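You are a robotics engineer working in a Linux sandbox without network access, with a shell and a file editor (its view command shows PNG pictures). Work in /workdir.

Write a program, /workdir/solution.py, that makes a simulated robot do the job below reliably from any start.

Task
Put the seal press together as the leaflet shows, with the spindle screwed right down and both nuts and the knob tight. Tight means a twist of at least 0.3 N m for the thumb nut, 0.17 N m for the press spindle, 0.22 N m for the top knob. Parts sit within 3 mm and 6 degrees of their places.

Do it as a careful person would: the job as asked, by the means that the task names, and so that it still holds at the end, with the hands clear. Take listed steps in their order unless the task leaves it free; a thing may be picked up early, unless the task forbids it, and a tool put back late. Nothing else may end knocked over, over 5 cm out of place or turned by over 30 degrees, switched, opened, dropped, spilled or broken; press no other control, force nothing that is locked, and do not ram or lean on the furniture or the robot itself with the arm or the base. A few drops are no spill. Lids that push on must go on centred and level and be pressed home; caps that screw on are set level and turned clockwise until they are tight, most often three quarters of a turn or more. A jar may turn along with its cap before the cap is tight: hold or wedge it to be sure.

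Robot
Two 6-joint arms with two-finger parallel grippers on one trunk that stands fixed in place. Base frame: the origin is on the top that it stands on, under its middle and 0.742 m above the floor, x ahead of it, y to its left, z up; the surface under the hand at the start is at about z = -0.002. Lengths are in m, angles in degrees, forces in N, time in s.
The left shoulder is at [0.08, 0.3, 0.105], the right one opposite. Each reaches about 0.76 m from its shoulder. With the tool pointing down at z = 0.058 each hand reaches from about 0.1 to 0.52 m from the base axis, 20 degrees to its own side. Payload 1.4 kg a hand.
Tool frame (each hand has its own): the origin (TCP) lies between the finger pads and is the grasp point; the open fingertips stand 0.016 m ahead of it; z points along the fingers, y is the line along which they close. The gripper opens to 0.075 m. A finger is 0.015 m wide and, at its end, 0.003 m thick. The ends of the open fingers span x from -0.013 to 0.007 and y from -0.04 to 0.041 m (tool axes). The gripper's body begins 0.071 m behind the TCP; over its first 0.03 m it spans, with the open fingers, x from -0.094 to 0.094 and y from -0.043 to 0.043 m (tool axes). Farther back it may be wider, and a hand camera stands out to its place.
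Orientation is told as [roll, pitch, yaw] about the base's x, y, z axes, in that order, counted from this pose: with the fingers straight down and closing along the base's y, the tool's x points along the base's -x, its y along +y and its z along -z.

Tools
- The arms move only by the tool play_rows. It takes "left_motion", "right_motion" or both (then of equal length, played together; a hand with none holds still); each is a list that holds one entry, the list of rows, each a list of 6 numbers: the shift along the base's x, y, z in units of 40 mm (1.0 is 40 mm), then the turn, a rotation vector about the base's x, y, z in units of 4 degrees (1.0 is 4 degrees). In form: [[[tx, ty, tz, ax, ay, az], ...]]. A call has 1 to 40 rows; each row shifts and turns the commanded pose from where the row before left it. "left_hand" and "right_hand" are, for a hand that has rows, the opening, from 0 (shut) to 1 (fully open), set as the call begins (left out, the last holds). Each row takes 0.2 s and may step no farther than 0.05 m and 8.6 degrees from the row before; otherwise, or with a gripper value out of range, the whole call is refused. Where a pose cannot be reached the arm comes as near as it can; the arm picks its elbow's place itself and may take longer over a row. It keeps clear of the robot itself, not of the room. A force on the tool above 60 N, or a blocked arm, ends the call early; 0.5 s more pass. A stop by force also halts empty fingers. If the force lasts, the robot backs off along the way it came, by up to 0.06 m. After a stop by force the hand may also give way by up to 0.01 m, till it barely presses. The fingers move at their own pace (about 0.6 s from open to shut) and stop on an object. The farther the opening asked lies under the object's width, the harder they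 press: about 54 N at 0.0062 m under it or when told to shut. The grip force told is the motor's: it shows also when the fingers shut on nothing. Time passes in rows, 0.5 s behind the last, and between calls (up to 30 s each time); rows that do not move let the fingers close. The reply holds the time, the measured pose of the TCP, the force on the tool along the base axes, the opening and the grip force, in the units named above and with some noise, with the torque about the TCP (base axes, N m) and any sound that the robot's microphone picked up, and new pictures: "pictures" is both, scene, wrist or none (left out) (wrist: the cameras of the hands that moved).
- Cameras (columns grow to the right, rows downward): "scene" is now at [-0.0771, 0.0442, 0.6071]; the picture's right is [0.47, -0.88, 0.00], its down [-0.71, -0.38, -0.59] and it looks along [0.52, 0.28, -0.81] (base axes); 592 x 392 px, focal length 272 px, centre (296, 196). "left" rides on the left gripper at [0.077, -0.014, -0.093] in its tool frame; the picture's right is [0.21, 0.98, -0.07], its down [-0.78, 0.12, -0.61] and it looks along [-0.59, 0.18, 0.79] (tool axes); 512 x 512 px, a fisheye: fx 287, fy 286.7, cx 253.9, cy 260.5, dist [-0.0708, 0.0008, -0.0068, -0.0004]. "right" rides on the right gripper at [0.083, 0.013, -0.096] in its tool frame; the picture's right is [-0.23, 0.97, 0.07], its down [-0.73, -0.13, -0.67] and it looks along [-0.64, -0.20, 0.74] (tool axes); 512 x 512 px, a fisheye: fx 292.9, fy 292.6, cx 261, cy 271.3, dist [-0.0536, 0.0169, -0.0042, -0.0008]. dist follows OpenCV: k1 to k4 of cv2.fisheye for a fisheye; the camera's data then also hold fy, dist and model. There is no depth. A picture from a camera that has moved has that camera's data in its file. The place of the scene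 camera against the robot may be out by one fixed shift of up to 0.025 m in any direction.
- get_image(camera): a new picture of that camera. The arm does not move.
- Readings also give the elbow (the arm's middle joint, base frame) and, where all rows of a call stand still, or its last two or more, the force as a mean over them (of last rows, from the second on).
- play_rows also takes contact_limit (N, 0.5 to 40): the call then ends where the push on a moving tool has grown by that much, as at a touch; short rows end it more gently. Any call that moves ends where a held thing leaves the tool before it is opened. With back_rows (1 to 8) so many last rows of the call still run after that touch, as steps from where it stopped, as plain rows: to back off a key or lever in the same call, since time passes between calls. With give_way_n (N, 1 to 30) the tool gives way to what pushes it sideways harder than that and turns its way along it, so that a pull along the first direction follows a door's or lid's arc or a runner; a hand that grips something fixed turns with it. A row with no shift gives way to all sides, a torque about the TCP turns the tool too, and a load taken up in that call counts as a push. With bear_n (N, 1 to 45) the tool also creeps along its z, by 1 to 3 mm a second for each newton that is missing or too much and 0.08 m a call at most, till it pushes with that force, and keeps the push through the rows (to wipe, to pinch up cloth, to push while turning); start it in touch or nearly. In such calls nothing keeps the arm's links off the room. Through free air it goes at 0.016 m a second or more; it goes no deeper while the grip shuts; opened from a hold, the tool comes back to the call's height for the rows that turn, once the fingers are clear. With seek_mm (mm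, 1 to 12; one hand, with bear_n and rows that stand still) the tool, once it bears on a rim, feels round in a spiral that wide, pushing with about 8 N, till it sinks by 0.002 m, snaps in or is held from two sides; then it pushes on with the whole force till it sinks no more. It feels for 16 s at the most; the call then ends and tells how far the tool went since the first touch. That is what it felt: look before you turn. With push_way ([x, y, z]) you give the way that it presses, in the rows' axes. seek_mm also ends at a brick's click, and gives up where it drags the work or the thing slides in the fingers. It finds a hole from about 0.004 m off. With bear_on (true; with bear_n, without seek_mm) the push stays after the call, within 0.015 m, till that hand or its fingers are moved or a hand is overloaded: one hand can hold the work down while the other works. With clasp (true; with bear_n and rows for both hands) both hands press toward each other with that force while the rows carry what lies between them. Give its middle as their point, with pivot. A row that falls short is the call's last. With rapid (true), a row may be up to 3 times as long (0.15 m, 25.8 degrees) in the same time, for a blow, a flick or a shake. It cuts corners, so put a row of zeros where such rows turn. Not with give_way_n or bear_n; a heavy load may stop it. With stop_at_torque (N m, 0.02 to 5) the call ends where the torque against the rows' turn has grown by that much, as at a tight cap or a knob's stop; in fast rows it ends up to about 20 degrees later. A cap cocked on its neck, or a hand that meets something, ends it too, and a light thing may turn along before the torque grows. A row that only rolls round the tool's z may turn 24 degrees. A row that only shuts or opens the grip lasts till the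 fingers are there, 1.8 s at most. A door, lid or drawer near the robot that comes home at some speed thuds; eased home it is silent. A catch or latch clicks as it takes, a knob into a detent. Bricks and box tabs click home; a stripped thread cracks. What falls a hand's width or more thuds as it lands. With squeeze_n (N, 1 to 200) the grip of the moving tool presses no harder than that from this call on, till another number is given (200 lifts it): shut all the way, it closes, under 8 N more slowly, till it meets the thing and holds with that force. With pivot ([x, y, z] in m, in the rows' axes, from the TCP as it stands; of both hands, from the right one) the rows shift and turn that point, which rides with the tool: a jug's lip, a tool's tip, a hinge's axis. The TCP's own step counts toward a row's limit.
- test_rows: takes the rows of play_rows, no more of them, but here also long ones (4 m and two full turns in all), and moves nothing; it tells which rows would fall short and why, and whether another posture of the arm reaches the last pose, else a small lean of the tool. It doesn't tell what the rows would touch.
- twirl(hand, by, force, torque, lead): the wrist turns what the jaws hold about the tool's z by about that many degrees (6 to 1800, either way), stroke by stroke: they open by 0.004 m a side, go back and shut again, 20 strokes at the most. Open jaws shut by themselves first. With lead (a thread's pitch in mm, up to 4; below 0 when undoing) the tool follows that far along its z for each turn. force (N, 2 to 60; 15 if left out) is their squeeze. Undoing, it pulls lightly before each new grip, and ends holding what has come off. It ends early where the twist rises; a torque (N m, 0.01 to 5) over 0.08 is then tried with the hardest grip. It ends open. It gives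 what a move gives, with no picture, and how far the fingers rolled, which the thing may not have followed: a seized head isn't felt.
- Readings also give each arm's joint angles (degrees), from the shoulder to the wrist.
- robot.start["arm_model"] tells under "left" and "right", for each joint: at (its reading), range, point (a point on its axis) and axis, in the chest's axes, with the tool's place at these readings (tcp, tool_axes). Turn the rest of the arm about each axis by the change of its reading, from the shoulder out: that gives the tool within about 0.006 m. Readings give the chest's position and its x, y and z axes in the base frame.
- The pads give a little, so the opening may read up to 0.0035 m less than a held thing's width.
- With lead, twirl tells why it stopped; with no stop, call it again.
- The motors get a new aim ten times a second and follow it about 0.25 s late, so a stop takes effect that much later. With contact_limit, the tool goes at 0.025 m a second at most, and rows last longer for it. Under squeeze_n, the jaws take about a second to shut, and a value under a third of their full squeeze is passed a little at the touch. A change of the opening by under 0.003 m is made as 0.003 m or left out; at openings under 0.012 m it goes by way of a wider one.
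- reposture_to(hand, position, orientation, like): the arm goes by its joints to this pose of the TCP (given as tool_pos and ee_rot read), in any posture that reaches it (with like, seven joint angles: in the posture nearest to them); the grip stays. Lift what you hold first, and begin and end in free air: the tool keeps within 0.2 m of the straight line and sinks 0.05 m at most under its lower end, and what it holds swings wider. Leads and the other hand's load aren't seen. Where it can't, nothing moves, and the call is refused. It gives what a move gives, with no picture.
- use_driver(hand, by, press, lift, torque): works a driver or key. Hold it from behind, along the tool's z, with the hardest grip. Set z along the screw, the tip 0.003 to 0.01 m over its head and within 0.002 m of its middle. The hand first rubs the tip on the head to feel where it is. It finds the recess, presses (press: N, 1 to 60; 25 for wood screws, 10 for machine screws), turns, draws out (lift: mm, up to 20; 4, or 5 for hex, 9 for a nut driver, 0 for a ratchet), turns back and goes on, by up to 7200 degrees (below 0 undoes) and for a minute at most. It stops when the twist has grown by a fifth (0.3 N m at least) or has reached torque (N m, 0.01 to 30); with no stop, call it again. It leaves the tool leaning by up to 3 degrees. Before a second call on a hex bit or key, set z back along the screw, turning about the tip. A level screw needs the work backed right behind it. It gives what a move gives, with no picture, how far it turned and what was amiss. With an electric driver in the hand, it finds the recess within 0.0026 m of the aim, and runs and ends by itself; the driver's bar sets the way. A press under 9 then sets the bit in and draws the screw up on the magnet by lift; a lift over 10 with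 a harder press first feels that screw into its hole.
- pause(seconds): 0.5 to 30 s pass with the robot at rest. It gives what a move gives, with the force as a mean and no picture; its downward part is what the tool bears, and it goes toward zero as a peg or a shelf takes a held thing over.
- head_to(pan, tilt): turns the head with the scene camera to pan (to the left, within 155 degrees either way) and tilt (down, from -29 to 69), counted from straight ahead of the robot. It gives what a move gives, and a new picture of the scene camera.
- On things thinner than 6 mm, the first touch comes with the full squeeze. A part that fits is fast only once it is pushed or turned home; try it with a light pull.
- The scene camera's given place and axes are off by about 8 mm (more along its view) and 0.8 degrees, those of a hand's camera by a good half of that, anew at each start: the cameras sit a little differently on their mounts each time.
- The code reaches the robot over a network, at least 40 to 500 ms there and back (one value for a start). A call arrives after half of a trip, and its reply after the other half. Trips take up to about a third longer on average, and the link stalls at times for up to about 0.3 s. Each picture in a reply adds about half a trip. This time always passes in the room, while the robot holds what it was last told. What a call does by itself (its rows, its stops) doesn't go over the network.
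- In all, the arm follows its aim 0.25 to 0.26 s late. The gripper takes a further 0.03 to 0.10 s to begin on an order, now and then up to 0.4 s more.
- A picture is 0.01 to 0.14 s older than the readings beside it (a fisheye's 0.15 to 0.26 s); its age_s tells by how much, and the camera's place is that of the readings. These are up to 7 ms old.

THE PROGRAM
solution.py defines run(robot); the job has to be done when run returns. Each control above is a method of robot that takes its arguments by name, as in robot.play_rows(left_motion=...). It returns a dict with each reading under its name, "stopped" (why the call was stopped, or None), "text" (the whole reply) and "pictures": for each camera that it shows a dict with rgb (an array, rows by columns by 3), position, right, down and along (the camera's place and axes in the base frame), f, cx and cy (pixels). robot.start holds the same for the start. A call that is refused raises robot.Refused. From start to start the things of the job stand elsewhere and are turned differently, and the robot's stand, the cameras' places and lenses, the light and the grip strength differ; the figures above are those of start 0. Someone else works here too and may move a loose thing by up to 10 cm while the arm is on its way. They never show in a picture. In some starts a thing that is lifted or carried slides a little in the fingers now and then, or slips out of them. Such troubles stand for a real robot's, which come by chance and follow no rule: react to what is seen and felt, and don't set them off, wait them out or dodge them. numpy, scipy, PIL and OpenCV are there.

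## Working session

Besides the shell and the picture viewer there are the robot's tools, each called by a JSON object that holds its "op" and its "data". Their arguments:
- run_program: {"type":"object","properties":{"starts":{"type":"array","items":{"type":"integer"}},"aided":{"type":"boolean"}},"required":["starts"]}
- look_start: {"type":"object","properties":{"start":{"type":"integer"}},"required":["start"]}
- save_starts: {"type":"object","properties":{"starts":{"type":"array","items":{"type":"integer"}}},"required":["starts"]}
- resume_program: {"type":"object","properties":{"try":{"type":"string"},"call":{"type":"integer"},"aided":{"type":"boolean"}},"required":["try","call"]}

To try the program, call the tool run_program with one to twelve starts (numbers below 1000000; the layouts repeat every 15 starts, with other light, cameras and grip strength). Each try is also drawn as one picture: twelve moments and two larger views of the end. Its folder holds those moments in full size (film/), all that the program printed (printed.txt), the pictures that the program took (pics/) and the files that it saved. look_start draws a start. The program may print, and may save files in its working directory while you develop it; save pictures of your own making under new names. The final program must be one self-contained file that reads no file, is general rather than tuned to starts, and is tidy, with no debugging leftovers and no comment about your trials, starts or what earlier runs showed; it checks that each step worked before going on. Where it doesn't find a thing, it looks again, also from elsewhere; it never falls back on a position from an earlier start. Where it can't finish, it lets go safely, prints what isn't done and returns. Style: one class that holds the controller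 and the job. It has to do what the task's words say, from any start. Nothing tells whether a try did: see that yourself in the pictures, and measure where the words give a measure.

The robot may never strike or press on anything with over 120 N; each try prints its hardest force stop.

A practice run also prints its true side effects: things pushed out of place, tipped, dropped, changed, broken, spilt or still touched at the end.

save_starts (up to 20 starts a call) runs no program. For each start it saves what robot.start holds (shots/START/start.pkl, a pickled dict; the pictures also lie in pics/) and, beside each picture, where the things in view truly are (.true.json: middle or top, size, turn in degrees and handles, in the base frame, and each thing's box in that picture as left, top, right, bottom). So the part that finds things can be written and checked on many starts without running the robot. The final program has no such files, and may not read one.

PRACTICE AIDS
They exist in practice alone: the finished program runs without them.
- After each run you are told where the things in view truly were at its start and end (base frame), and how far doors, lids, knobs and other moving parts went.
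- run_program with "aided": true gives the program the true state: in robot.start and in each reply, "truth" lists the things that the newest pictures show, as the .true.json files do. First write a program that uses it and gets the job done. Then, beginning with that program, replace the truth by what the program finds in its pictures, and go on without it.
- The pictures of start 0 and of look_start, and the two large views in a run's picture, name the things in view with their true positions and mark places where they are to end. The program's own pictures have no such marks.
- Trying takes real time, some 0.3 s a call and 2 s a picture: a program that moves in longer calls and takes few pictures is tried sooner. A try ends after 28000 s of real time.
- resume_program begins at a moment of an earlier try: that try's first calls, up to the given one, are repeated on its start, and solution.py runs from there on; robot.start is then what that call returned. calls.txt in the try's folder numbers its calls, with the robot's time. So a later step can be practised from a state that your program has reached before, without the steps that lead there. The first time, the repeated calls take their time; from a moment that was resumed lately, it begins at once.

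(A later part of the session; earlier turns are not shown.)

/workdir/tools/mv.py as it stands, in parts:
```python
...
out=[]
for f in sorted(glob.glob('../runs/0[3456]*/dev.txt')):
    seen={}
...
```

View /workdir/tmp/a.png

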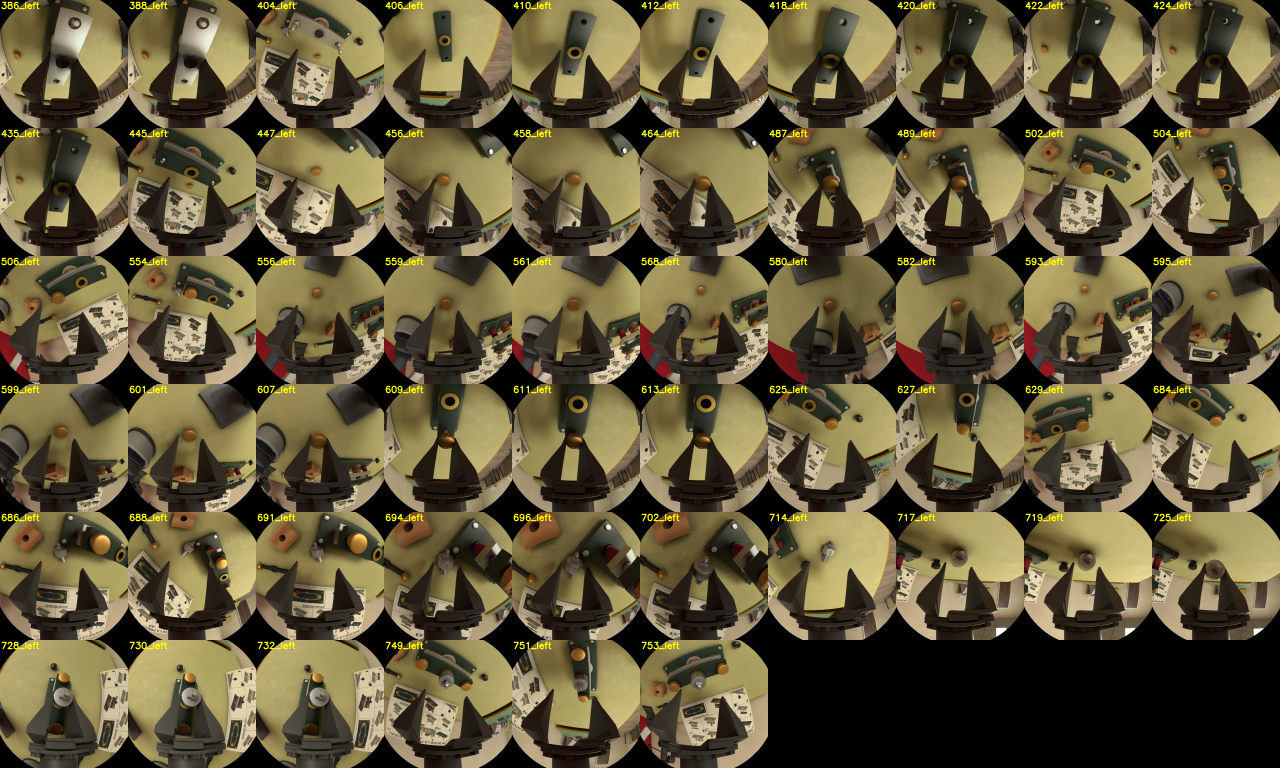

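{"op": "run_program", "data": {"starts": [215,216,217,218,219,220,221,222,223,224,225,226], "aided": true}}

```text
start 215: the program ran to its end; ended at 1245 s after 633 calls; force stops 0; side effects: none; picture: runs/067_start215/film.png
truly, at the start (base frame, m): counter die middle [0.387, -0.062, 0.003], turned 96.0 degrees; spring sleeve middle [0.611, -0.351, 0.011], turned 87.0 degrees; spring sleeve middle [0.348, 0.103, 0.011], turned 4.0 degrees; die plate middle [0.212, -0.172, 0.011], turned -55.0 degrees; press bridge middle [0.235, 0.207, 0.005], turned 44.0 degrees; fly arm middle [0.516, -0.134, 0.008], turned -43.0 degrees; thumb nut middle [0.408, -0.155, 0.002], turned -49.0 degrees; thumb nut middle [0.353, -0.292, 0.002], turned -6.0 degrees; press spindle middle [0.446, -0.263, 0.033], turned 62.0 degrees; top knob middle [0.239, 0.016, 0.008], turned 142.0 degrees; spindle block middle [0.446, -0.263, 0.012], turned -39.0 degrees; leaflet middle [0.54, 0.13, 0.121], turned -52.0 degrees
truly, at the end (base frame, m): counter die middle [0.31, -0.131, 0.019], turned 78.0 degrees; spring sleeve middle [0.272, -0.083, 0.033], turned 142.0 degrees; spring sleeve middle [0.349, -0.178, 0.033], turned 79.0 degrees; die plate middle [0.31, -0.131, 0.053], turned 129.0 degrees; press bridge middle [0.311, -0.131, 0.088], turned -52.0 degrees; fly arm middle [0.311, -0.131, 0.133], turned 16.0 degrees; thumb nut middle [0.349, -0.178, 0.103], turned -120.0 degrees; thumb nut middle [0.272, -0.083, 0.103], turned 37.0 degrees; press spindle middle [0.311, -0.131, 0.104], turned -75.0 degrees; top knob middle [0.311, -0.131, 0.144], turned 93.0 degrees; spindle block middle [0.448, -0.263, 0.012], turned -39.0 degrees
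The seal press is put together.

start 216: the program ran to its end; ended at 1261 s after 660 calls; force stops 0; side effects: none; picture: runs/067_start216/film.png
truly, at the start (base frame, m): counter die middle [0.391, 0.502, 0.002], turned -108.0 degrees; spring sleeve middle [0.128, 0.117, 0.009], turned 46.0 degrees; spring sleeve middle [0.246, -0.142, 0.009], turned 171.0 degrees; die plate middle [0.119, 0.528, 0.009], turned 140.0 degrees; press bridge middle [0.198, 0.405, 0.004], turned 167.0 degrees; fly arm middle [0.37, 0.152, 0.006], turned 125.0 degrees; thumb nut middle [0.132, -0.017, 0.001], turned -54.0 degrees; thumb nut middle [0.246, 0.011, 0.001], turned 98.0 degrees; press spindle middle [0.325, -0.035, 0.03], turned -30.0 degrees; top knob middle [0.396, 0.306, 0.006], turned 93.0 degrees; leaflet middle [0.599, 0.12, 0.135], turned -88.0 degrees; spindle block middle [0.325, -0.035, 0.01], turned -55.0 degrees
truly, at the end (base frame, m): counter die middle [0.262, 0.192, 0.017], turned -145.0 degrees; die plate middle [0.262, 0.192, 0.049], turned -91.0 degrees; press bridge middle [0.263, 0.191, 0.084], turned 90.0 degrees; fly arm middle [0.262, 0.191, 0.127], turned 135.0 degrees; thumb nut middle [0.263, 0.251, 0.098], turned 101.0 degrees; thumb nut middle [0.262, 0.133, 0.098], turned -67.0 degrees; press spindle middle [0.263, 0.191, 0.099], turned -135.0 degrees; top knob middle [0.263, 0.191, 0.137], turned -155.0 degrees; spindle block middle [0.327, -0.037, 0.01], turned -55.0 degrees
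The seal press is put together.

start 217: the program ran to its end; ended at 1354 s after 777 calls; force stops 0; side effects: none; picture: runs/067_start217/film.png
truly, at the start (base frame, m): counter die middle [0.469, -0.339, 0.007], turned -168.0 degrees; spring sleeve middle [0.114, -0.125, 0.015], turned 160.0 degrees; spring sleeve middle [0.714, -0.287, 0.015], turned -159.0 degrees; die plate middle [0.148, 0.004, 0.015], turned -56.0 degrees; press bridge middle [0.224, 0.128, 0.009], turned -61.0 degrees; fly arm middle [0.27, -0.292, 0.011], turned -52.0 degrees; thumb nut middle [0.295, -0.194, 0.006], turned -138.0 degrees; thumb nut middle [0.449, -0.117, 0.006], turned 138.0 degrees; press spindle middle [0.536, -0.175, 0.014], turned -16.0 degrees; top knob middle [0.324, -0.031, 0.012], turned 123.0 degrees; spindle block middle [0.505, -0.255, 0.016], turned -47.0 degrees; leaflet middle [0.62, 0.058, 0.126], turned -46.0 degrees
truly, at the end (base frame, m): counter die middle [0.338, -0.14, 0.023], turned -113.0 degrees; spring sleeve middle [0.386, -0.182, 0.038], turned 125.0 degrees; spring sleeve middle [0.293, -0.097, 0.038], turned -110.0 degrees; die plate middle [0.339, -0.14, 0.058], turned 137.0 degrees; press bridge middle [0.339, -0.141, 0.095], turned 137.0 degrees; fly arm middle [0.339, -0.14, 0.141], turned 45.0 degrees; thumb nut middle [0.385, -0.183, 0.11], turned -101.0 degrees; thumb nut middle [0.292, -0.098, 0.11], turned -143.0 degrees; press spindle middle [0.339, -0.141, 0.111], turned -48.0 degrees; top knob middle [0.339, -0.141, 0.152], turned 83.0 degrees; spindle block middle [0.505, -0.255, 0.016], turned -47.0 degrees
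Trouble: the nut sits badly in the fingers.
The seal press is put together.

start 218: the program ran to its end; ended at 1212 s after 687 calls; force stops 0; side effects: none; picture: runs/067_start218/film.png
truly, at the start (base frame, m): counter die middle [0.62, -0.306, -0.001], turned 92.0 degrees; spring sleeve middle [0.172, -0.124, 0.007], turned -172.0 degrees; spring sleeve middle [0.237, 0.183, 0.007], turned -78.0 degrees; die plate middle [0.255, 0.071, 0.007], turned 94.0 degrees; press bridge middle [0.412, -0.039, 0.001], turned 21.0 degrees; fly arm middle [0.64, -0.176, 0.003], turned 127.0 degrees; thumb nut middle [0.36, -0.267, -0.002], turned 170.0 degrees; thumb nut middle [0.333, -0.333, -0.002], turned 118.0 degrees; press spindle middle [0.487, -0.093, 0.027], turned 66.0 degrees; top knob middle [0.252, -0.24, 0.004], turned 144.0 degrees; spindle block middle [0.487, -0.093, 0.007], turned -25.0 degrees; leaflet middle [0.581, 0.097, 0.123], turned -42.0 degrees
truly, at the end (base frame, m): counter die middle [0.314, -0.12, 0.014], turned 127.0 degrees; spring sleeve middle [0.356, -0.161, 0.027], turned 141.0 degrees; spring sleeve middle [0.275, -0.081, 0.027], turned -106.0 degrees; die plate middle [0.315, -0.121, 0.045], turned -45.0 degrees; press bridge middle [0.315, -0.121, 0.079], turned -45.0 degrees; fly arm middle [0.316, -0.12, 0.121], turned 171.0 degrees; thumb nut middle [0.356, -0.161, 0.093], turned 137.0 degrees; thumb nut middle [0.274, -0.08, 0.093], turned 109.0 degrees; press spindle middle [0.315, -0.121, 0.093], turned 171.0 degrees; top knob middle [0.315, -0.121, 0.131], turned 89.0 degrees
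Trouble: the nut is not where it was.
The seal press is put together.

start 219: the program ran to its end; ended at 1414 s after 745 calls; force stops 0; side effects: none; picture: runs/067_start219/film.png
truly, at the start (base frame, m): counter die middle [0.137, 0.217, 0.001], turned -115.0 degrees; spring sleeve middle [0.322, 0.116, 0.009], turned -2.0 degrees; spring sleeve middle [0.178, -0.019, 0.009], turned 123.0 degrees; die plate middle [0.363, 0.521, 0.009], turned -5.0 degrees; press bridge middle [0.672, 0.302, 0.003], turned 101.0 degrees; fly arm middle [0.181, 0.356, 0.006], turned -49.0 degrees; thumb nut middle [0.297, 0.418, 0.0], turned 141.0 degrees; thumb nut middle [0.128, 0.07, 0.0], turned -145.0 degrees; press spindle middle [0.395, 0.113, 0.008], turned 157.0 degrees; top knob middle [0.439, 0.325, 0.006], turned 68.0 degrees; leaflet middle [0.537, 0.022, 0.115], turned -137.0 degrees; spindle block middle [0.209, 0.074, 0.01], turned -145.0 degrees
truly, at the end (base frame, m): counter die middle [0.332, 0.232, 0.017], turned -158.0 degrees; spring sleeve middle [0.286, 0.188, 0.032], turned 10.0 degrees; die plate middle [0.332, 0.231, 0.052], turned 43.0 degrees; press bridge middle [0.333, 0.231, 0.088], turned -136.0 degrees; fly arm middle [0.333, 0.231, 0.135], turned -32.0 degrees; thumb nut middle [0.286, 0.188, 0.104], turned 25.0 degrees; thumb nut middle [0.378, 0.274, 0.104], turned -120.0 degrees; press spindle middle [0.333, 0.231, 0.105], turned 60.0 degrees; top knob middle [0.333, 0.231, 0.145], turned -155.0 degrees; spindle block middle [0.209, 0.074, 0.01], turned -145.0 degrees
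Trouble: the left arm stopped in row 4 (left hand): the held thing left the tool; the commanded pose is now the measured one.
The seal press is put together.

start 220: the program ran to its end; ended at 1434 s after 707 calls; force stops 0; side effects: none; picture: runs/067_start220/film.png
truly, at the start (base frame, m): counter die middle [0.096, 0.003, 0.005], turned -123.0 degrees; spring sleeve middle [0.167, 0.353, 0.013], turned -7.0 degrees; spring sleeve middle [0.654, 0.269, 0.013], turned 40.0 degrees; die plate middle [0.517, 0.397, 0.013], turned 158.0 degrees; press bridge middle [0.4, 0.494, 0.007], turned -173.0 degrees; fly arm middle [0.205, -0.097, 0.009], turned 61.0 degrees; thumb nut middle [0.17, 0.127, 0.004], turned 145.0 degrees; thumb nut middle [0.091, 0.115, 0.004], turned -99.0 degrees; press spindle middle [0.316, 0.027, 0.034], turned -170.0 degrees; top knob middle [0.255, 0.252, 0.01], turned 85.0 degrees; spindle block middle [0.316, 0.027, 0.013], turned -156.0 degrees; leaflet middle [0.596, 0.014, 0.139], turned -135.0 degrees
truly, at the end (base frame, m): counter die middle [0.317, 0.211, 0.021], turned -107.0 degrees; spring sleeve middle [0.273, 0.167, 0.035], turned -127.0 degrees; die plate middle [0.317, 0.21, 0.055], turned -135.0 degrees; press bridge middle [0.317, 0.21, 0.091], turned -135.0 degrees; fly arm middle [0.317, 0.21, 0.136], turned 153.0 degrees; thumb nut middle [0.273, 0.167, 0.106], turned -85.0 degrees; thumb nut middle [0.361, 0.254, 0.106], turned 66.0 degrees; press spindle middle [0.317, 0.21, 0.106], turned 65.0 degrees; top knob middle [0.317, 0.21, 0.147], turned -57.0 degrees; spindle block middle [0.317, 0.025, 0.013], turned -156.0 degrees
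Trouble: the plate is not where it was.
The seal press is put together.

start 221: the program ran to its end; ended at 1708 s after 848 calls; force stops 0; side effects: none; picture: runs/067_start221/film.png
truly, at the start (base frame, m): counter die middle [0.524, -0.326, 0.009], turned 15.0 degrees; spring sleeve middle [0.133, -0.016, 0.017], turned 29.0 degrees; spring sleeve middle [0.669, -0.254, 0.017], turned 30.0 degrees; die plate middle [0.308, 0.097, 0.017], turned 152.0 degrees; press bridge middle [0.115, -0.135, 0.011], turned 148.0 degrees; fly arm middle [0.468, -0.057, 0.014], turned 168.0 degrees; thumb nut middle [0.192, 0.053, 0.008], turned 45.0 degrees; thumb nut middle [0.571, -0.267, 0.008], turned -21.0 degrees; press spindle middle [0.596, -0.141, 0.016], turned 15.0 degrees; top knob middle [0.246, 0.244, 0.014], turned -96.0 degrees; spindle block middle [0.494, -0.224, 0.018], turned -17.0 degrees; leaflet middle [0.553, 0.114, 0.134], turned -42.0 degrees
truly, at the end (base frame, m): counter die middle [0.338, -0.133, 0.026], turned 46.0 degrees; spring sleeve middle [0.387, -0.175, 0.04], turned -24.0 degrees; spring sleeve middle [0.289, -0.091, 0.04], turned 47.0 degrees; die plate middle [0.338, -0.132, 0.061], turned -41.0 degrees; press bridge middle [0.338, -0.132, 0.099], turned 140.0 degrees; fly arm middle [0.338, -0.133, 0.146], turned 161.0 degrees; thumb nut middle [0.387, -0.175, 0.114], turned 8.0 degrees; thumb nut middle [0.289, -0.091, 0.114], turned -17.0 degrees; press spindle middle [0.338, -0.132, 0.115], turned 69.0 degrees; top knob middle [0.338, -0.132, 0.157], turned -33.0 degrees; spindle block middle [0.494, -0.224, 0.018], turned -17.0 degrees
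Trouble: the nut does not catch its thread.
The seal press is put together.

start 222: the program ran to its end; ended at 1453 s after 805 calls; force stops 0; side effects: none; picture: runs/067_start222/film.png
truly, at the start (base frame, m): counter die middle [0.521, -0.504, 0.005], turned 30.0 degrees; spring sleeve middle [0.174, 0.084, 0.013], turned -28.0 degrees; die plate middle [0.448, -0.115, 0.013], turned -54.0 degrees; press bridge middle [0.165, -0.096, 0.007], turned -152.0 degrees; fly arm middle [0.738, -0.32, 0.01], turned -104.0 degrees; thumb nut middle [0.258, -0.364, 0.004], turned 70.0 degrees; thumb nut middle [0.07, 0.048, 0.004], turned -2.0 degrees; press spindle middle [0.512, -0.424, 0.012], turned -81.0 degrees; top knob middle [0.256, 0.004, 0.01], turned 149.0 degrees; spindle block middle [0.533, -0.35, 0.014], turned -73.0 degrees; leaflet middle [0.587, -0.007, 0.133], turned -54.0 degrees
truly, at the end (base frame, m): counter die middle [0.355, -0.209, 0.021], turned 88.0 degrees; spring sleeve middle [0.317, -0.163, 0.035], turned -177.0 degrees; spring sleeve middle [0.394, -0.257, 0.035], turned -106.0 degrees; die plate middle [0.354, -0.21, 0.055], turned -51.0 degrees; press bridge middle [0.355, -0.21, 0.09], turned 129.0 degrees; fly arm middle [0.356, -0.209, 0.135], turned -164.0 degrees; thumb nut middle [0.394, -0.257, 0.105], turned -3.0 degrees; thumb nut middle [0.316, -0.163, 0.105], turned -176.0 degrees; press spindle middle [0.355, -0.21, 0.105], turned 16.0 degrees; top knob middle [0.355, -0.21, 0.145], turned 155.0 degrees; spindle block middle [0.533, -0.35, 0.014], turned -73.0 degrees
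Trouble: the die is not in the fingers.
Trouble: the sleeve is not where it was.
Trouble: the right arm stopped in row 4 (right hand): the held thing left the tool; the commanded pose is now the measured one.
Trouble: the right arm stopped in row 5 (right hand): the held thing left the tool; the commanded pose is now the measured one.
The seal press is put together.

start 223: the program ran to its end; ended at 1404 s after 675 calls; force stops 0; side effects: none; picture: runs/067_start223/film.png
truly, at the start (base frame, m): counter die middle [0.11, 0.085, 0.006], turned -139.0 degrees; spring sleeve middle [0.07, -0.089, 0.014], turned 166.0 degrees; spring sleeve middle [0.486, -0.433, 0.014], turned 65.0 degrees; die plate middle [0.497, -0.27, 0.014], turned -88.0 degrees; press bridge middle [0.316, 0.217, 0.008], turned -145.0 degrees; fly arm middle [0.421, -0.078, 0.011], turned 57.0 degrees; thumb nut middle [0.262, -0.279, 0.005], turned -168.0 degrees; thumb nut middle [0.33, -0.388, 0.005], turned -103.0 degrees; press spindle middle [0.411, -0.215, 0.013], turned 3.0 degrees; top knob middle [0.204, -0.08, 0.011], turned -142.0 degrees; spindle block middle [0.348, -0.308, 0.015], turned 36.0 degrees; leaflet middle [0.654, -0.142, 0.133], turned -85.0 degrees
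truly, at the end (base frame, m): counter die middle [0.297, -0.118, 0.022], turned 168.0 degrees; spring sleeve middle [0.303, -0.18, 0.036], turned 114.0 degrees; spring sleeve middle [0.292, -0.056, 0.036], turned 142.0 degrees; die plate middle [0.298, -0.118, 0.056], turned -85.0 degrees; press bridge middle [0.297, -0.117, 0.092], turned -85.0 degrees; fly arm middle [0.298, -0.116, 0.138], turned 88.0 degrees; thumb nut middle [0.303, -0.179, 0.107], turned -34.0 degrees; thumb nut middle [0.292, -0.056, 0.107], turned 79.0 degrees; press spindle middle [0.297, -0.117, 0.108], turned 88.0 degrees; top knob middle [0.297, -0.117, 0.148], turned 22.0 degrees; spindle block middle [0.348, -0.308, 0.015], turned 36.0 degrees
The seal press is put together.

start 224: the program ran to its end; ended at 1293 s after 685 calls; force stops 0; side effects: none; picture: runs/067_start224/film.png
truly, at the start (base frame, m): counter die middle [0.171, 0.14, 0.003], turned -99.0 degrees; spring sleeve middle [0.386, -0.004, 0.011], turned 90.0 degrees; spring sleeve middle [0.069, -0.088, 0.011], turned -91.0 degrees; die plate middle [0.555, 0.245, 0.011], turned -116.0 degrees; press bridge middle [0.404, 0.475, 0.005], turned 44.0 degrees; fly arm middle [0.221, -0.136, 0.007], turned -145.0 degrees; thumb nut middle [0.475, 0.094, 0.002], turned -92.0 degrees; thumb nut middle [0.07, 0.127, 0.002], turned -120.0 degrees; press spindle middle [0.283, 0.034, 0.01], turned -59.0 degrees; top knob middle [0.412, 0.295, 0.008], turned -52.0 degrees; leaflet middle [0.543, -0.081, 0.134], turned -139.0 degrees; spindle block middle [0.185, 0.001, 0.011], turned -92.0 degrees
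truly, at the end (base frame, m): counter die middle [0.311, 0.152, 0.019], turned -70.0 degrees; spring sleeve middle [0.265, 0.111, 0.033], turned 46.0 degrees; die plate middle [0.31, 0.152, 0.053], turned 41.0 degrees; press bridge middle [0.311, 0.151, 0.089], turned 41.0 degrees; fly arm middle [0.311, 0.151, 0.134], turned -44.0 degrees; thumb nut middle [0.264, 0.111, 0.104], turned 98.0 degrees; thumb nut middle [0.358, 0.193, 0.104], turned 131.0 degrees; press spindle middle [0.311, 0.151, 0.105], turned -133.0 degrees; top knob middle [0.311, 0.151, 0.145], turned 143.0 degrees; spindle block middle [0.185, 0.001, 0.011], turned -92.0 degrees
The seal press is put together.

start 225: the program ran to its end; ended at 1709 s after 906 calls; force stops 0; side effects: none; picture: runs/067_start225/film.png
truly, at the start (base frame, m): counter die middle [0.233, 0.085, 0.006], turned -48.0 degrees; spring sleeve middle [0.654, 0.193, 0.014], turned -17.0 degrees; spring sleeve middle [0.098, -0.004, 0.014], turned 104.0 degrees; die plate middle [0.244, 0.224, 0.014], turned 58.0 degrees; press bridge middle [0.612, 0.515, 0.008], turned 173.0 degrees; fly arm middle [0.314, -0.038, 0.01], turned -122.0 degrees; thumb nut middle [0.473, 0.364, 0.005], turned 141.0 degrees; thumb nut middle [0.06, 0.137, 0.005], turned 29.0 degrees; press spindle middle [0.186, 0.02, 0.034], turned -139.0 degrees; top knob middle [0.415, 0.289, 0.011], turned 62.0 degrees; spindle block middle [0.186, 0.02, 0.014], turned -150.0 degrees; leaflet middle [0.685, 0.015, 0.139], turned -132.0 degrees
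truly, at the end (base frame, m): counter die middle [0.371, 0.166, 0.021], turned 154.0 degrees; spring sleeve middle [0.33, 0.125, 0.034], turned -46.0 degrees; spring sleeve middle [0.412, 0.206, 0.034], turned -163.0 degrees; die plate middle [0.37, 0.165, 0.052], turned 45.0 degrees; press bridge middle [0.371, 0.166, 0.086], turned -136.0 degrees; fly arm middle [0.371, 0.166, 0.128], turned -16.0 degrees; thumb nut middle [0.33, 0.126, 0.1], turned 138.0 degrees; thumb nut middle [0.412, 0.206, 0.1], turned 140.0 degrees; press spindle middle [0.371, 0.166, 0.1], turned -105.0 degrees; top knob middle [0.371, 0.166, 0.138], turned -86.0 degrees; spindle block middle [0.186, 0.019, 0.014], turned -150.0 degrees
Trouble: the left arm stopped in row 7 (left hand): the held thing left the tool; the commanded pose is now the measured one.
Trouble: the die lies upside down.
Trouble: the left arm stopped in row 8 (left hand): the held thing left the tool; the commanded pose is now the measured one.
The seal press is put together.

start 226: the program ran to its end; ended at 1560 s after 831 calls; force stops 0; side effects: none; picture: runs/067_start226/film.png
truly, at the start (base frame, m): counter die middle [0.079, 0.157, 0.009], turned 40.0 degrees; spring sleeve middle [0.565, -0.179, 0.017], turned 21.0 degrees; spring sleeve middle [0.189, -0.006, 0.017], turned 43.0 degrees; die plate middle [0.686, -0.294, 0.017], turned 41.0 degrees; press bridge middle [0.246, 0.065, 0.011], turned -41.0 degrees; fly arm middle [0.318, -0.29, 0.013], turned -78.0 degrees; thumb nut middle [0.469, -0.275, 0.008], turned -36.0 degrees; thumb nut middle [0.516, -0.345, 0.008], turned -39.0 degrees; press spindle middle [0.519, -0.103, 0.016], turned -153.0 degrees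; top knob middle [0.198, -0.162, 0.014], turned -78.0 degrees; spindle block middle [0.556, -0.268, 0.018], turned -26.0 degrees; leaflet middle [0.59, 0.079, 0.141], turned -45.0 degrees
truly, at the end (base frame, m): counter die middle [0.387, -0.164, 0.026], turned -21.0 degrees; spring sleeve middle [0.434, -0.21, 0.041], turned 20.0 degrees; spring sleeve middle [0.338, -0.119, 0.041], turned 113.0 degrees; die plate middle [0.387, -0.164, 0.062], turned -43.0 degrees; press bridge middle [0.386, -0.164, 0.1], turned 137.0 degrees; fly arm middle [0.386, -0.165, 0.149], turned -23.0 degrees; thumb nut middle [0.434, -0.209, 0.116], turned -82.0 degrees; thumb nut middle [0.338, -0.119, 0.116], turned -32.0 degrees; press spindle middle [0.386, -0.164, 0.117], turned 156.0 degrees; top knob middle [0.386, -0.164, 0.16], turned -166.0 degrees; spindle block middle [0.556, -0.268, 0.018], turned -26.0 degrees
Trouble: the fingers met something at the die.
Trouble: the right arm stopped in row 6 (right hand): the held thing left the tool; the commanded pose is now the measured one.
The seal press is put together.
```

```bash
cd /workdir && grep "TROUBLE\|STOPPED\|TEXT\|< shove\|< drag True\|Error" runs/067_start*/dev.txt | sed 's#runs/067_start##; s#/dev.txt##; s/ M \[[^]]*\]//' | grep -v "torque against\|twist" | cut -c1-200 | head -60
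```

```text
215:[307 547s]  STOPPED play_rows stopped in row 18 (right hand): the torque grew by the amount asked; the commanded pose is now the measured one
215:[400 765s]  STOPPED play_rows stopped in row 17 (right hand): the torque grew by the amount asked; the commanded pose is now the measured one
215:[488 958s]  STOPPED play_rows stopped in row 6 (right hand): the torque grew by the amount asked; the commanded pose is now the measured one
215:[622 1229s]  STOPPED play_rows stopped in row 15 (right hand): the torque grew by the amount asked; the commanded pose is now the measured one
216:[328 587s]  STOPPED play_rows stopped in row 15 (left hand): the torque grew by the amount asked; the commanded pose is now the measured one
216:[403 760s]  STOPPED play_rows stopped in row 12 (left hand): the torque grew by the amount asked; the commanded pose is now the measured one
216:[459 847s]  STOPPED play_rows stopped in row 11 (left hand): the torque grew by the amount asked; the commanded pose is now the measured one
216:[480 876s]  STOPPED play_rows stopped in row 18 (left hand): the torque grew by the amount asked; the commanded pose is now the measured one
216:[525 990s]  STOPPED play_rows stopped in row 5 (left hand): the torque grew by the amount asked; the commanded pose is now the measured one
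216:[649 1246s]  STOPPED play_rows stopped in row 18 (left hand): the torque grew by the amount asked; the commanded pose is now the measured one
217:[132 193s]  < shove True w 12.9 F [0.9 -0.1 -1.4] tcp [619.4 -268.1 82.2] [0.601 -0.262 0.015] yaw -158.0 tilt 0
217:[282 408s] !!! TROUBLE the nut sits badly in the fingers @ fit>bring>inspect>sight_load
217:[374 601s]  STOPPED play_rows stopped in row 10 (right hand): the torque grew by the amount asked; the commanded pose is now the measured one
217:[460 789s]  STOPPED play_rows stopped in row 14 (right hand): the torque grew by the amount asked; the commanded pose is now the measured one
217:[574 1014s]  STOPPED play_rows stopped in row 7 (right hand): the torque grew by the amount asked; the commanded pose is now the measured one
217:[599 1054s]  STOPPED play_rows stopped in row 18 (right hand): the torque grew by the amount asked; the commanded pose is now the measured one
217:[766 1341s]  STOPPED play_rows stopped in row 4 (right hand): the torque grew by the amount asked; the commanded pose is now the measured one
218:[313 513s]  STOPPED play_rows stopped in row 17 (right hand): the torque grew by the amount asked; the commanded pose is now the measured one
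218:[331 541s] !!! TROUBLE the nut is not where it was @ fit>take>seize>reach_for
218:[407 722s]  STOPPED play_rows stopped in row 18 (right hand): the torque grew by the amount asked; the commanded pose is now the measured one
218:[495 904s]  STOPPED play_rows stopped in row 18 (right hand): the torque grew by the amount asked; the commanded pose is now the measured one
218:[522 939s]  < shove True w 13.0 F [-0.4 -0.4 -2.5] tcp [595.7 -203.5 56.6] [0.6 -0.216 0.003] yaw 141.0 tilt 0
218:[559 986s]  < drag True w 43.7 F [-0.3 0.5 -1.9] tcp [493.5 -267.2 43.2] [0.589 -0.255 0.003] yaw 178.0 tilt 0
218:[674 1195s]  STOPPED play_rows stopped in row 17 (right hand): the torque grew by the amount asked; the commanded pose is now the measured one
219:[31 77s]  STOPPED play_rows stopped in row 4 (left hand): the held thing left the tool; the commanded pose is now the measured one
219:[31 77s] !!! TROUBLE the left arm stopped in row 4 (left hand): the held thing left the tool; the commanded pose is now the measured one @ fit>take>move_by>glide
219:[255 389s]  < shove True w 12.9 F [0.2 0.6 -2.4] tcp [617.4 338.2 60.8] [0.644 0.291 0.003] yaw 128.0 tilt 0
219:[364 627s]  STOPPED play_rows stopped in row 19 (left hand): the torque grew by the amount asked; the commanded pose is now the measured one
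219:[458 847s]  STOPPED play_rows stopped in row 3 (left hand): the torque grew by the amount asked; the commanded pose is now the measured one
219:[585 1117s]  STOPPED play_rows stopped in row 15 (left hand): the torque grew by the amount asked; the commanded pose is now the measured one
219:[735 1399s]  STOPPED play_rows stopped in row 13 (left hand): the torque grew by the amount asked; the commanded pose is now the measured one
220:[188 311s] !!! TROUBLE the plate is not where it was @ fit>take>seize>reach_for
220:[365 656s]  STOPPED play_rows stopped in row 11 (left hand): the torque grew by the amount asked; the commanded pose is now the measured one
220:[442 834s]  STOPPED play_rows stopped in row 17 (left hand): the torque grew by the amount asked; the commanded pose is now the measured one
220:[537 1064s]  STOPPED play_rows stopped in row 17 (left hand): the torque grew by the amount asked; the commanded pose is now the measured one
220:[696 1417s]  STOPPED play_rows stopped in row 16 (left hand): the torque grew by the amount asked; the commanded pose is now the measured one
221:[321 560s]  STOPPED play_rows stopped in row 3 (right hand): the torque grew by the amount asked; the commanded pose is now the measured one
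221:[366 675s]  STOPPED play_rows stopped in row 20 (right hand): the torque grew by the amount asked; the commanded pose is now the measured one
221:[372 685s]   TEXT ["right hand out of reach approached as far as the arm can: row 1 (row 1: the arm can't take that pose from this posture; short by 0.0 m and 6.0 degrees)"]
221:[477 870s] !!! TROUBLE the nut does not catch its thread @ fit>set_on>start_thread
221:[559 1066s]  STOPPED play_rows stopped in row 7 (right hand): the torque grew by the amount asked; the commanded pose is now the measured one
221:[564 1074s]   TEXT ["right hand out of reach approached as far as the arm can: row 1 (row 1: the arm can't take that pose from this posture; short by 0.0 m and 6.0 degrees)"]
221:[675 1355s]  STOPPED play_rows stopped in row 12 (right hand): the torque grew by the amount asked; the commanded pose is now the measured one
221:[838 1692s]  STOPPED play_rows stopped in row 4 (right hand): the torque grew by the amount asked; the commanded pose is now the measured one
222:[28 59s]  STOPPED play_rows stopped in row 1 (right hand): the held thing left the tool; the commanded pose is now the measured one
222:[28 59s] !!! TROUBLE the die is not in the fingers @ fit>bring>inspect>sight_load>check_grip
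222:[47 92s] !!! TROUBLE the sleeve is not where it was @ fit>take>seize>reach_for
222:[326 532s]  STOPPED play_rows stopped in row 13 (right hand): the torque grew by the amount asked; the commanded pose is now the measured one
222:[357 573s]  STOPPED play_rows stopped in row 4 (right hand): the held thing left the tool; the commanded pose is now the measured one
222:[357 573s] !!! TROUBLE the right arm stopped in row 4 (right hand): the held thing left the tool; the commanded pose is now the measured one @ fit>take>move_by>glide
222:[438 755s]  STOPPED play_rows stopped in row 13 (right hand): the torque grew by the amount asked; the commanded pose is now the measured one
222:[552 988s]  STOPPED play_rows stopped in row 4 (right hand): the torque grew by the amount asked; the commanded pose is now the measured one
222:[578 1025s]  < shove True w 13.5 F [0.2 0.5 -3.1] tcp [672.6 -346.1 62.1] [0.71 -0.314 0.01] yaw -144.0 tilt 0
222:[603 1059s]  < drag True w 45.6 F [0.4 -0.7 -2.6] tcp [563.6 -427. 55.8] [0.633 -0.376 0.01] yaw -146.0 tilt 0
222:[625 1096s]  STOPPED play_rows stopped in row 5 (right hand): the held thing left the tool; the commanded pose is now the measured one
222:[625 1096s] !!! TROUBLE the right arm stopped in row 5 (right hand): the held thing left the tool; the commanded pose is now the measured one @ fit>bring>travel>glide
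222:[794 1440s]  STOPPED play_rows stopped in row 10 (right hand): the torque grew by the amount asked; the commanded pose is now the measured one
223:[329 610s]  STOPPED play_rows stopped in row 7 (right hand): the torque grew by the amount asked; the commanded pose is now the measured one
223:[413 818s]  STOPPED play_rows stopped in row 6 (right hand): the torque grew by the amount asked; the commanded pose is now the measured one
223:[538 1125s]  STOPPED play_rows stopped in row 21 (right hand): the torque grew by the amount asked; the commanded pose is now the measured one
```

```bash
cd /workdir && cat tools/r.sh; cd tools; ./r.sh 067_start221 378 505 "see \|> " 200 | sed 's/ M \[[^]]*\]//' | cut -c1-190 | head -60; echo; ./r.sh 067_start222 26 42 "see [^d]\|> " 170 | head -30
```

```text
#!/bin/bash
# r.sh run from to exclude width
awk -v a=$2 -v b=$3 '{n=substr($1,2)+0; if (n>=a && n<=b) print}' ../runs/$1/dev.txt | grep -Ev "${4:-zzzz}" | tr -s ' ' | cut -c1-${5:-190}
[379 701s] see block OK sc 0.99 sh 0.80 len 363 d 0.17 chi 1 [0.1 0.4 0.1 0.4 0.4 0.] err [2.9 -1.3 -0.6] true [0.494 -0.224 0.018] yaw -17.0 tilt 180
[379 701s] see spindle OK sc 0.69 sh 0.77 len 171 d 0.23 chi 2 [-0. -1. 0.6 -0.7 0.7 -0.1] err [3. -1.6 -0.4] true [0.596 -0.141 0.016] yaw 15.0 tilt 90
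[379 701s] see cand nut face 0 m 13.91 sc 0.98 col 0.87 sh 1.00 len 153 [568. -272. 0.]
[379 701s] see cand nut face 90 m 7.99 sc 0.77 col 0.85 sh 1.00 len 196 [557. -272. 15.]
[379 701s] see cand nut face 90 m 10.18 sc 0.90 col 0.87 sh 1.00 len 154 [579. -272. 15.]
[379 701s] see cand nut face 90 m 0.00 sc 0.55 col 0.78 sh 1.00 len 153 [552. -288. 15.]
[379 701s] see cand nut face 90 m 0.00 sc 0.57 col 0.73 sh 1.00 len 143 [536. -272. 15.]
[379 701s] see cand nut face 180 m 8.83 sc 0.78 col 0.47 sh 1.00 len 197 [576. -268. 17.]
[379 701s] see cand nut face 180 m 9.01 sc 0.78 col 0.47 sh 1.00 len 199 [552. -276. 17.]
[379 701s] FOUND nut True face 0 sc 0.98 col 0.87 len 153 chi 1 [573. -269. 11.] err [2. -1.9 0.2] true [0.571 -0.267 0.008] yaw -21.0 tilt 0
[379 701s] < locate None w 75.1 F [-3.3 -1.3 -2.2] tcp [575.9 -266.7 102.9] [0.571 -0.267 0.008] yaw -21.0 tilt 0
[379 701s] < make_ready [-3.1 0.1 20.2] w 75.1 F [-3.3 -1.3 -2.2] tcp [575.9 -266.7 102.9] [0.571 -0.267 0.008] yaw -21.0 tilt 0
[379 701s] > take right nut [-3.1 0.1 20.2]
[379 701s] > seize right nut [-3.1 0.1 20.2]
[382 712s] see nut OK sc 0.97 sh 1.00 len 178 d 0.16 chi 1 [-0.2 -1. -1.5 -0.1 -0.2 -0.1] err [1.5 -2.4 -0.2] true [0.571 -0.267 0.008] yaw -21.0 tilt 0
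[384 715s] see nut OK sc 0.93 sh 1.00 len 182 d 0.15 chi 0 [0.9 -0.1 -0.8 -0.2 -0.5 -0.2] err [1.7 -2.3 -0.4] true [0.571 -0.267 0.008] yaw -21.0 tilt 0
[388 720s] < seize None w 27.3 F [-8.1 -0.4 0.2] tcp [572.2 -268.6 19.4] part [-253.6 -46.5 -0.4] tilt [-0.2 -0.3] yaw -139.5 [0.573 -0.267 0.008] yaw -21.0 tilt 0
[390 723s] see nut held OK sc 0.94 sh 0.59 len 117 d 0.13 chi 0 [0.2 0.2 0. -0.3 -0.2 -0.] err [-0. -0.3 -0.1] true [0.563 -0.268 0.041] yaw -21.0 tilt 0
[390 723s] < take None w 27.3 F [8.5 -0.1 0.4] tcp [562.4 -268.5 52.6] part [-246.2 -40.5 31.6] tilt [-0.4 -0.7] yaw -139.5 [0.563 -0.268 0.041] yaw -21.0 tilt 0
[390 723s] > bring nut 62 [-3.1 0.1 20.2]
[392 731s] see nut held OK sc 0.93 sh 0.59 len 117 d 0.13 chi 0 [0.1 -0. -0.1 -0.3 -0.1 0.] err [3.9 -2.3 -0.2] true [0.288 -0.09 0.134] yaw 74.0 tilt 1
[392 731s] see base OK sc 0.81 sh 0.84 len 659 d 0.22 chi 1 [0.3 -0.2 -0.3 0. -0.1 0.1]
[392 731s] see bridge OK sc 0.73 sh 0.97 len 876 d 0.14 chi 1 [0. -0.2 0. 0.1 -0.1 0.] err [3.1 -1. -0.3] true [0.338 -0.132 0.099] yaw 140.0 tilt 0
[392 731s] see plate OK sc 0.98 sh 1.00 len 419 d 0.18 chi 1 [0.1 0.2 -0.5 0.2 0.1 0.1] err [3. -0.8 0.] true [0.338 -0.132 0.061] yaw -41.0 tilt 0
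[392 731s] see sleeve OK sc 0.96 sh 1.00 len 43 d 0.21 chi 0 [-0.3 0.1 -0.1 0.1 0.1 0.1] err [3.7 -0. 0.4] true [0.387 -0.175 0.04] yaw -24.0 tilt 0
[392 731s] see sleeve OK sc 0.93 sh 1.00 len 49 d 0.21 chi 0 [-0.2 0. 0.1 -0. -0.2 -0.1] err [4.1 -0.1 0.5] true [0.289 -0.091 0.04] yaw 47.0 tilt 0
[392 731s] see nut OK sc 0.87 sh 0.61 len 106 d 0.15 chi 4 [0.4 -0.6 0.8 -0.2 0.2 -0.5] err [2.4 -1.5 -1.2] true [0.387 -0.175 0.115] yaw 8.0 tilt 0
[392 731s] < bring [64.5 0. 106.1] w 27.3 F [2.7 0.8 -0.2] tcp [292.3 -93.3 145.5] part [61.6 1.3 121.] tilt [-0.1 0.2] yaw -45.3 [0.288 -0.09 0.134] yaw 74.0 tilt 1
[392 731s] > set_on nut [64.5 0. 106.1]
[392 731s] > start_thread right [64.5 0. 106.1] 0.1133
[392 731s] > hover right [64.5 0. 117.3] 0.0007 2
[394 734s] see nut held OK sc 0.86 sh 0.59 len 117 d 0.13 chi 0 [0.5 -0.1 -0.2 -0.4 -0. -0.] err [3.2 -2.1 0.8] true [0.289 -0.091 0.122] yaw 74.0 tilt 0
[394 734s] see base OK sc 0.80 sh 0.86 len 665 d 0.21 chi 2 [0.3 -0.7 -0.3 -0.2 -0.2 0.1]
[394 734s] see bridge OK sc 0.72 sh 0.95 len 836 d 0.14 chi 0 [0. -0.2 -0. -0.1 -0.1 0.] err [3.1 -1. -0.2] true [0.338 -0.132 0.099] yaw 140.0 tilt 0
[394 734s] see plate OK sc 0.95 sh 1.00 len 448 d 0.17 chi 1 [0.1 0.2 -0.2 0.3 0.1 0.1] err [3. -0.8 -0.] true [0.338 -0.132 0.061] yaw -41.0 tilt 0
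[394 734s] see die no sc 0.73 sh 1.00 len 10 d 0.19 chi -1 [-0. -0.4 0. -0.1 -0. 0.1] err [3.3 -0.6 0.2] true [0.338 -0.133 0.026] yaw 46.0 tilt 0
[394 734s] see sleeve OK sc 0.97 sh 1.00 len 47 d 0.20 chi 0 [-0.2 0.1 -0.1 0.1 0.1 -0.1] err [3.7 0. 0.4] true [0.387 -0.175 0.04] yaw -24.0 tilt 0
[394 734s] see sleeve OK sc 0.92 sh 1.00 len 51 d 0.20 chi 0 [-0.1 -0. 0. -0. -0.1 -0.] err [4.1 -0.1 0.5] true [0.289 -0.091 0.04] yaw 47.0 tilt 0
[394 734s] see nut OK sc 0.77 sh 0.50 len 87 d 0.14 chi 1 [-0.1 -0.8 -0.3 -0.6 0.5 -0.3] err [2.3 -1.4 -1.1] true [0.387 -0.175 0.115] yaw 8.0 tilt 0
[396 737s] see nut held OK sc 0.84 sh 0.60 len 121 d 0.13 chi 0 [-0.1 -0.2 -0. -0.7 -0.4 0.] err [3.6 -2.8 -0.1] true [0.291 -0.085 0.128] yaw 74.0 tilt 2
[396 737s] see base OK sc 0.73 sh 0.81 len 658 d 0.21 chi 0 [-0.1 0.3 0.2 0.1 -0. 0.]
[396 737s] see bridge OK sc 0.71 sh 0.95 len 876 d 0.14 chi 1 [0. -0.2 0.1 0. -0.1 0.1] err [3.1 -1. -0.2] true [0.338 -0.132 0.099] yaw 140.0 tilt 0
[396 737s] see plate OK sc 0.96 sh 1.00 len 439 d 0.17 chi 0 [0. 0.1 -0.2 0. -0. 0.1] err [3. -0.8 -0.] true [0.338 -0.132 0.061] yaw -41.0 tilt 0
[396 737s] see sleeve OK sc 0.98 sh 1.00 len 44 d 0.20 chi 0 [-0.1 0.1 -0.1 0.1 0.1 0.] err [3.7 0. 0.4] true [0.387 -0.175 0.04] yaw -24.0 tilt 0
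[396 737s] see sleeve OK sc 0.95 sh 1.00 len 47 d 0.20 chi 0 [-0.2 0. 0. -0. 0. -0.] err [4. -0.1 0.5] true [0.289 -0.091 0.04] yaw 47.0 tilt 0
[396 737s] see nut OK sc 0.84 sh 0.54 len 102 d 0.14 chi 1 [-0.3 -0.8 -0.3 -0.5 0.6 -0.8] err [2.2 -1.4 -1.] true [0.387 -0.175 0.115] yaw 8.0 tilt 0
[398 742s] < hover None w 27.3 F [3.3 1.7 0.6] tcp [292.8 -92.1 136.3] part [61.9 0.2 112.1] tilt [0.1 -0.1] yaw -44.9 [0.289 -0.088 0.125] yaw 74.0 tilt 1
[402 750s] > is_fast right
[409 758s] < is_fast False w 27.3 F [2.1 3.8 1.9] tcp [289.6 -88.4 143.9] part [65.1 -0.7 119.5] tilt [0.2 0.7] yaw 169.7 [0.287 -0.091 0.131] yaw -70.0 tilt 1
[410 761s] > hover right [64.5 0. 117.3] 0.0007 2
[412 764s] see nut held OK sc 0.87 sh 0.61 len 120 d 0.13 chi 2 [0.4 -0.1 -1. 0. 0.6 0.] err [4.2 -3.5 -0.] true [0.287 -0.089 0.124] yaw 77.0 tilt 1
[412 764s] see base OK sc 0.80 sh 0.82 len 634 d 0.21 chi 1 [-0.7 0.2 -0.1 -0.1 -0. 0.]
[412 764s] see bridge OK sc 0.71 sh 0.95 len 841 d 0.14 chi 0 [-0. -0.2 -0.1 -0. -0.1 0.1] err [3.1 -1. -0.2] true [0.338 -0.132 0.099] yaw 140.0 tilt 0
[412 764s] see plate OK sc 0.96 sh 1.00 len 447 d 0.17 chi 0 [0. 0.1 -0.2 0. 0.1 0.1] err [3. -0.8 -0.] true [0.338 -0.132 0.061] yaw -41.0 tilt 0
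[412 764s] see die no sc 0.56 sh 1.00 len 10 d 0.19 chi -1 [0. -0.5 0. -0.1 -0.1 0.1] err [3.3 -0.6 0.2] true [0.338 -0.133 0.026] yaw 46.0 tilt 0
[412 764s] see sleeve OK sc 0.91 sh 1.00 len 47 d 0.20 chi 0 [-0.1 0.1 -0.1 0.1 0.1 -0.] err [3.7 0. 0.4] true [0.387 -0.175 0.04] yaw -24.0 tilt 0
[412 764s] see sleeve OK sc 0.94 sh 1.00 len 51 d 0.20 chi 0 [-0. 0.1 0.1 -0. -0.1 -0.1] err [4. -0.1 0.5] true [0.289 -0.091 0.04] yaw 47.0 tilt 0
[412 764s] see nut OK sc 0.77 sh 0.44 len 74 d 0.14 chi 1 [0. -0.5 0.1 -0.7 0.6 -0.2] err [2.2 -1.3 -0.9] true [0.387 -0.175 0.115] yaw 8.0 tilt 0
[414 767s] see nut held OK sc 0.84 sh 0.61 len 120 d 0.13 chi 0 [0.4 -0.1 -0.4 0. 0.4 -0.] err [3.5 -2.8 0.4] true [0.29 -0.088 0.125] yaw 76.0 tilt 1
[414 767s] see base OK sc 0.78 sh 0.82 len 648 d 0.21 chi 1 [-0. -0.4 -0.2 -0.1 -0.1 0.1]

[26 53s] see die held OK sc 0.98 sh 0.74 len 200 d 0.14 chi 0 [-0.1 -0.2 -0.3 0. 0.6 -0.1] err [1.3 -0.1 3.2] true [0.515 -0.502 0.039] yaw 30.0 tilt 0
[26 53s] < take None w 38.1 F [-2.5 -0.1 -4.7] M [0.04 -0.08 0.03] tcp [514.9 -501.2 58.3] part [-331.5 61.4 36.9] tilt [0.3 -0.1] yaw -119.0 [0.515 -0.502 0.039] yaw 30.
[26 53s] > bring die 0 [-1.7 1.2 24.5]
[28 59s] STOPPED play_rows stopped in row 1 (right hand): the held thing left the tool; the commanded pose is now the measured one
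[28 59s] !!! TROUBLE the die is not in the fingers @ fit>bring>inspect>sight_load>check_grip
[34 64s] === MARK recovered cpu 14 wall 83
[34 64s] > height_on_seat die 0
[36 68s] see base OK sc 0.75 sh 1.00 len 2111 d 0.16 chi 1 [0.6 0.4 1. -0.1 -0. 0.1]
[36 68s] see die OK sc 0.96 sh 1.00 len 164 d 0.15 chi 1 [0.5 0.2 0.8 -0.1 1.4 0.6] err [-0.4 -1.9 1.6] true [0.355 -0.209 0.021] yaw 88.0 tilt 0
[36 68s] < height_on_seat 0.0008 w 75.0 F [4.4 1.6 0.7] M [0.03 0.07 -0.06] tcp [392.6 -199.5 78.1] [0.355 -0.209 0.021] yaw 88.0 tilt 0
[38 70s] see base OK sc 0.75 sh 1.00 len 2116 d 0.16 chi 2 [0.6 -0.4 0.3 -0. -0.1 0.2]
[38 70s] see die OK sc 0.97 sh 1.00 len 167 d 0.15 chi 0 [-0.4 0.1 0.3 0.8 3.2 0.1] err [-0.4 -1.8 2.] true [0.355 -0.209 0.021] yaw 88.0 tilt 0
[38 70s] DIE ring 15.4 tilt [0.1 -2.] 2.0 z 17.1 88.0 tilt 0
[40 73s] see base OK sc 0.80 sh 0.90 len 1400 d 0.23 chi 3 [-0.5 -0.7 0.5 -0.1 -0.1 0.2]
[40 73s] see die OK sc 0.94 sh 1.00 len 112 d 0.21 chi 0 [0.2 -0. -0.4 -0.7 0.5 -0.1] err [-0.2 -1.5 1.9] true [0.355 -0.209 0.021] yaw 88.0 tilt 0
[40 73s] DIE ring 6.6 tilt [0.3 -1.8] 1.9 z 17.1 88.0 tilt 0
[42 80s] see base OK sc 0.90 sh 0.95 len 1754 d 0.19 chi 3 [1.2 -0.5 -0.1 -0. -0.1 -0.]
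[42 80s] see die OK sc 0.93 sh 1.00 len 141 d 0.17 chi 1 [0.2 0.5 0. 1.5 -1.5 -0.] err [-0.3 -1.2 1.5] true [0.355 -0.209 0.021] yaw 88.0 tilt 0
[42 80s] DIE ring 3.2 tilt [-0.4 -0.9] 1.0 z 16.9 88.0 tilt 0
[42 80s] === MARK sleeve cpu 15 wall 97
[42 80s] k 0.9886 table [-2.39] base [354.59 -210.86 -3.09] 129.68
[42 80s] right off [0.28 -0.35 -0.47 -2.45 0.93 1.35] shift [-9.88 -5.87 1.39] give [0.02 0.15 0.17 1.41] play [-0.01 0.02 -0. -0.02 -0.02 -0.01] mount [1.97 -4.14 -0.75 
[42 80s] > height_on_seat sleeve -62
[42 80s] < height_on_seat None w 75.0 F [0.2 0.2 2.6] M [-0.05 -0.01 0.03] tcp [355.9 -214.2 80.] [0.174 0.084 0.013] yaw -28.0 tilt 0
[42 80s] > make_ready sleeve -62
[42 80s] > locate sleeve
```

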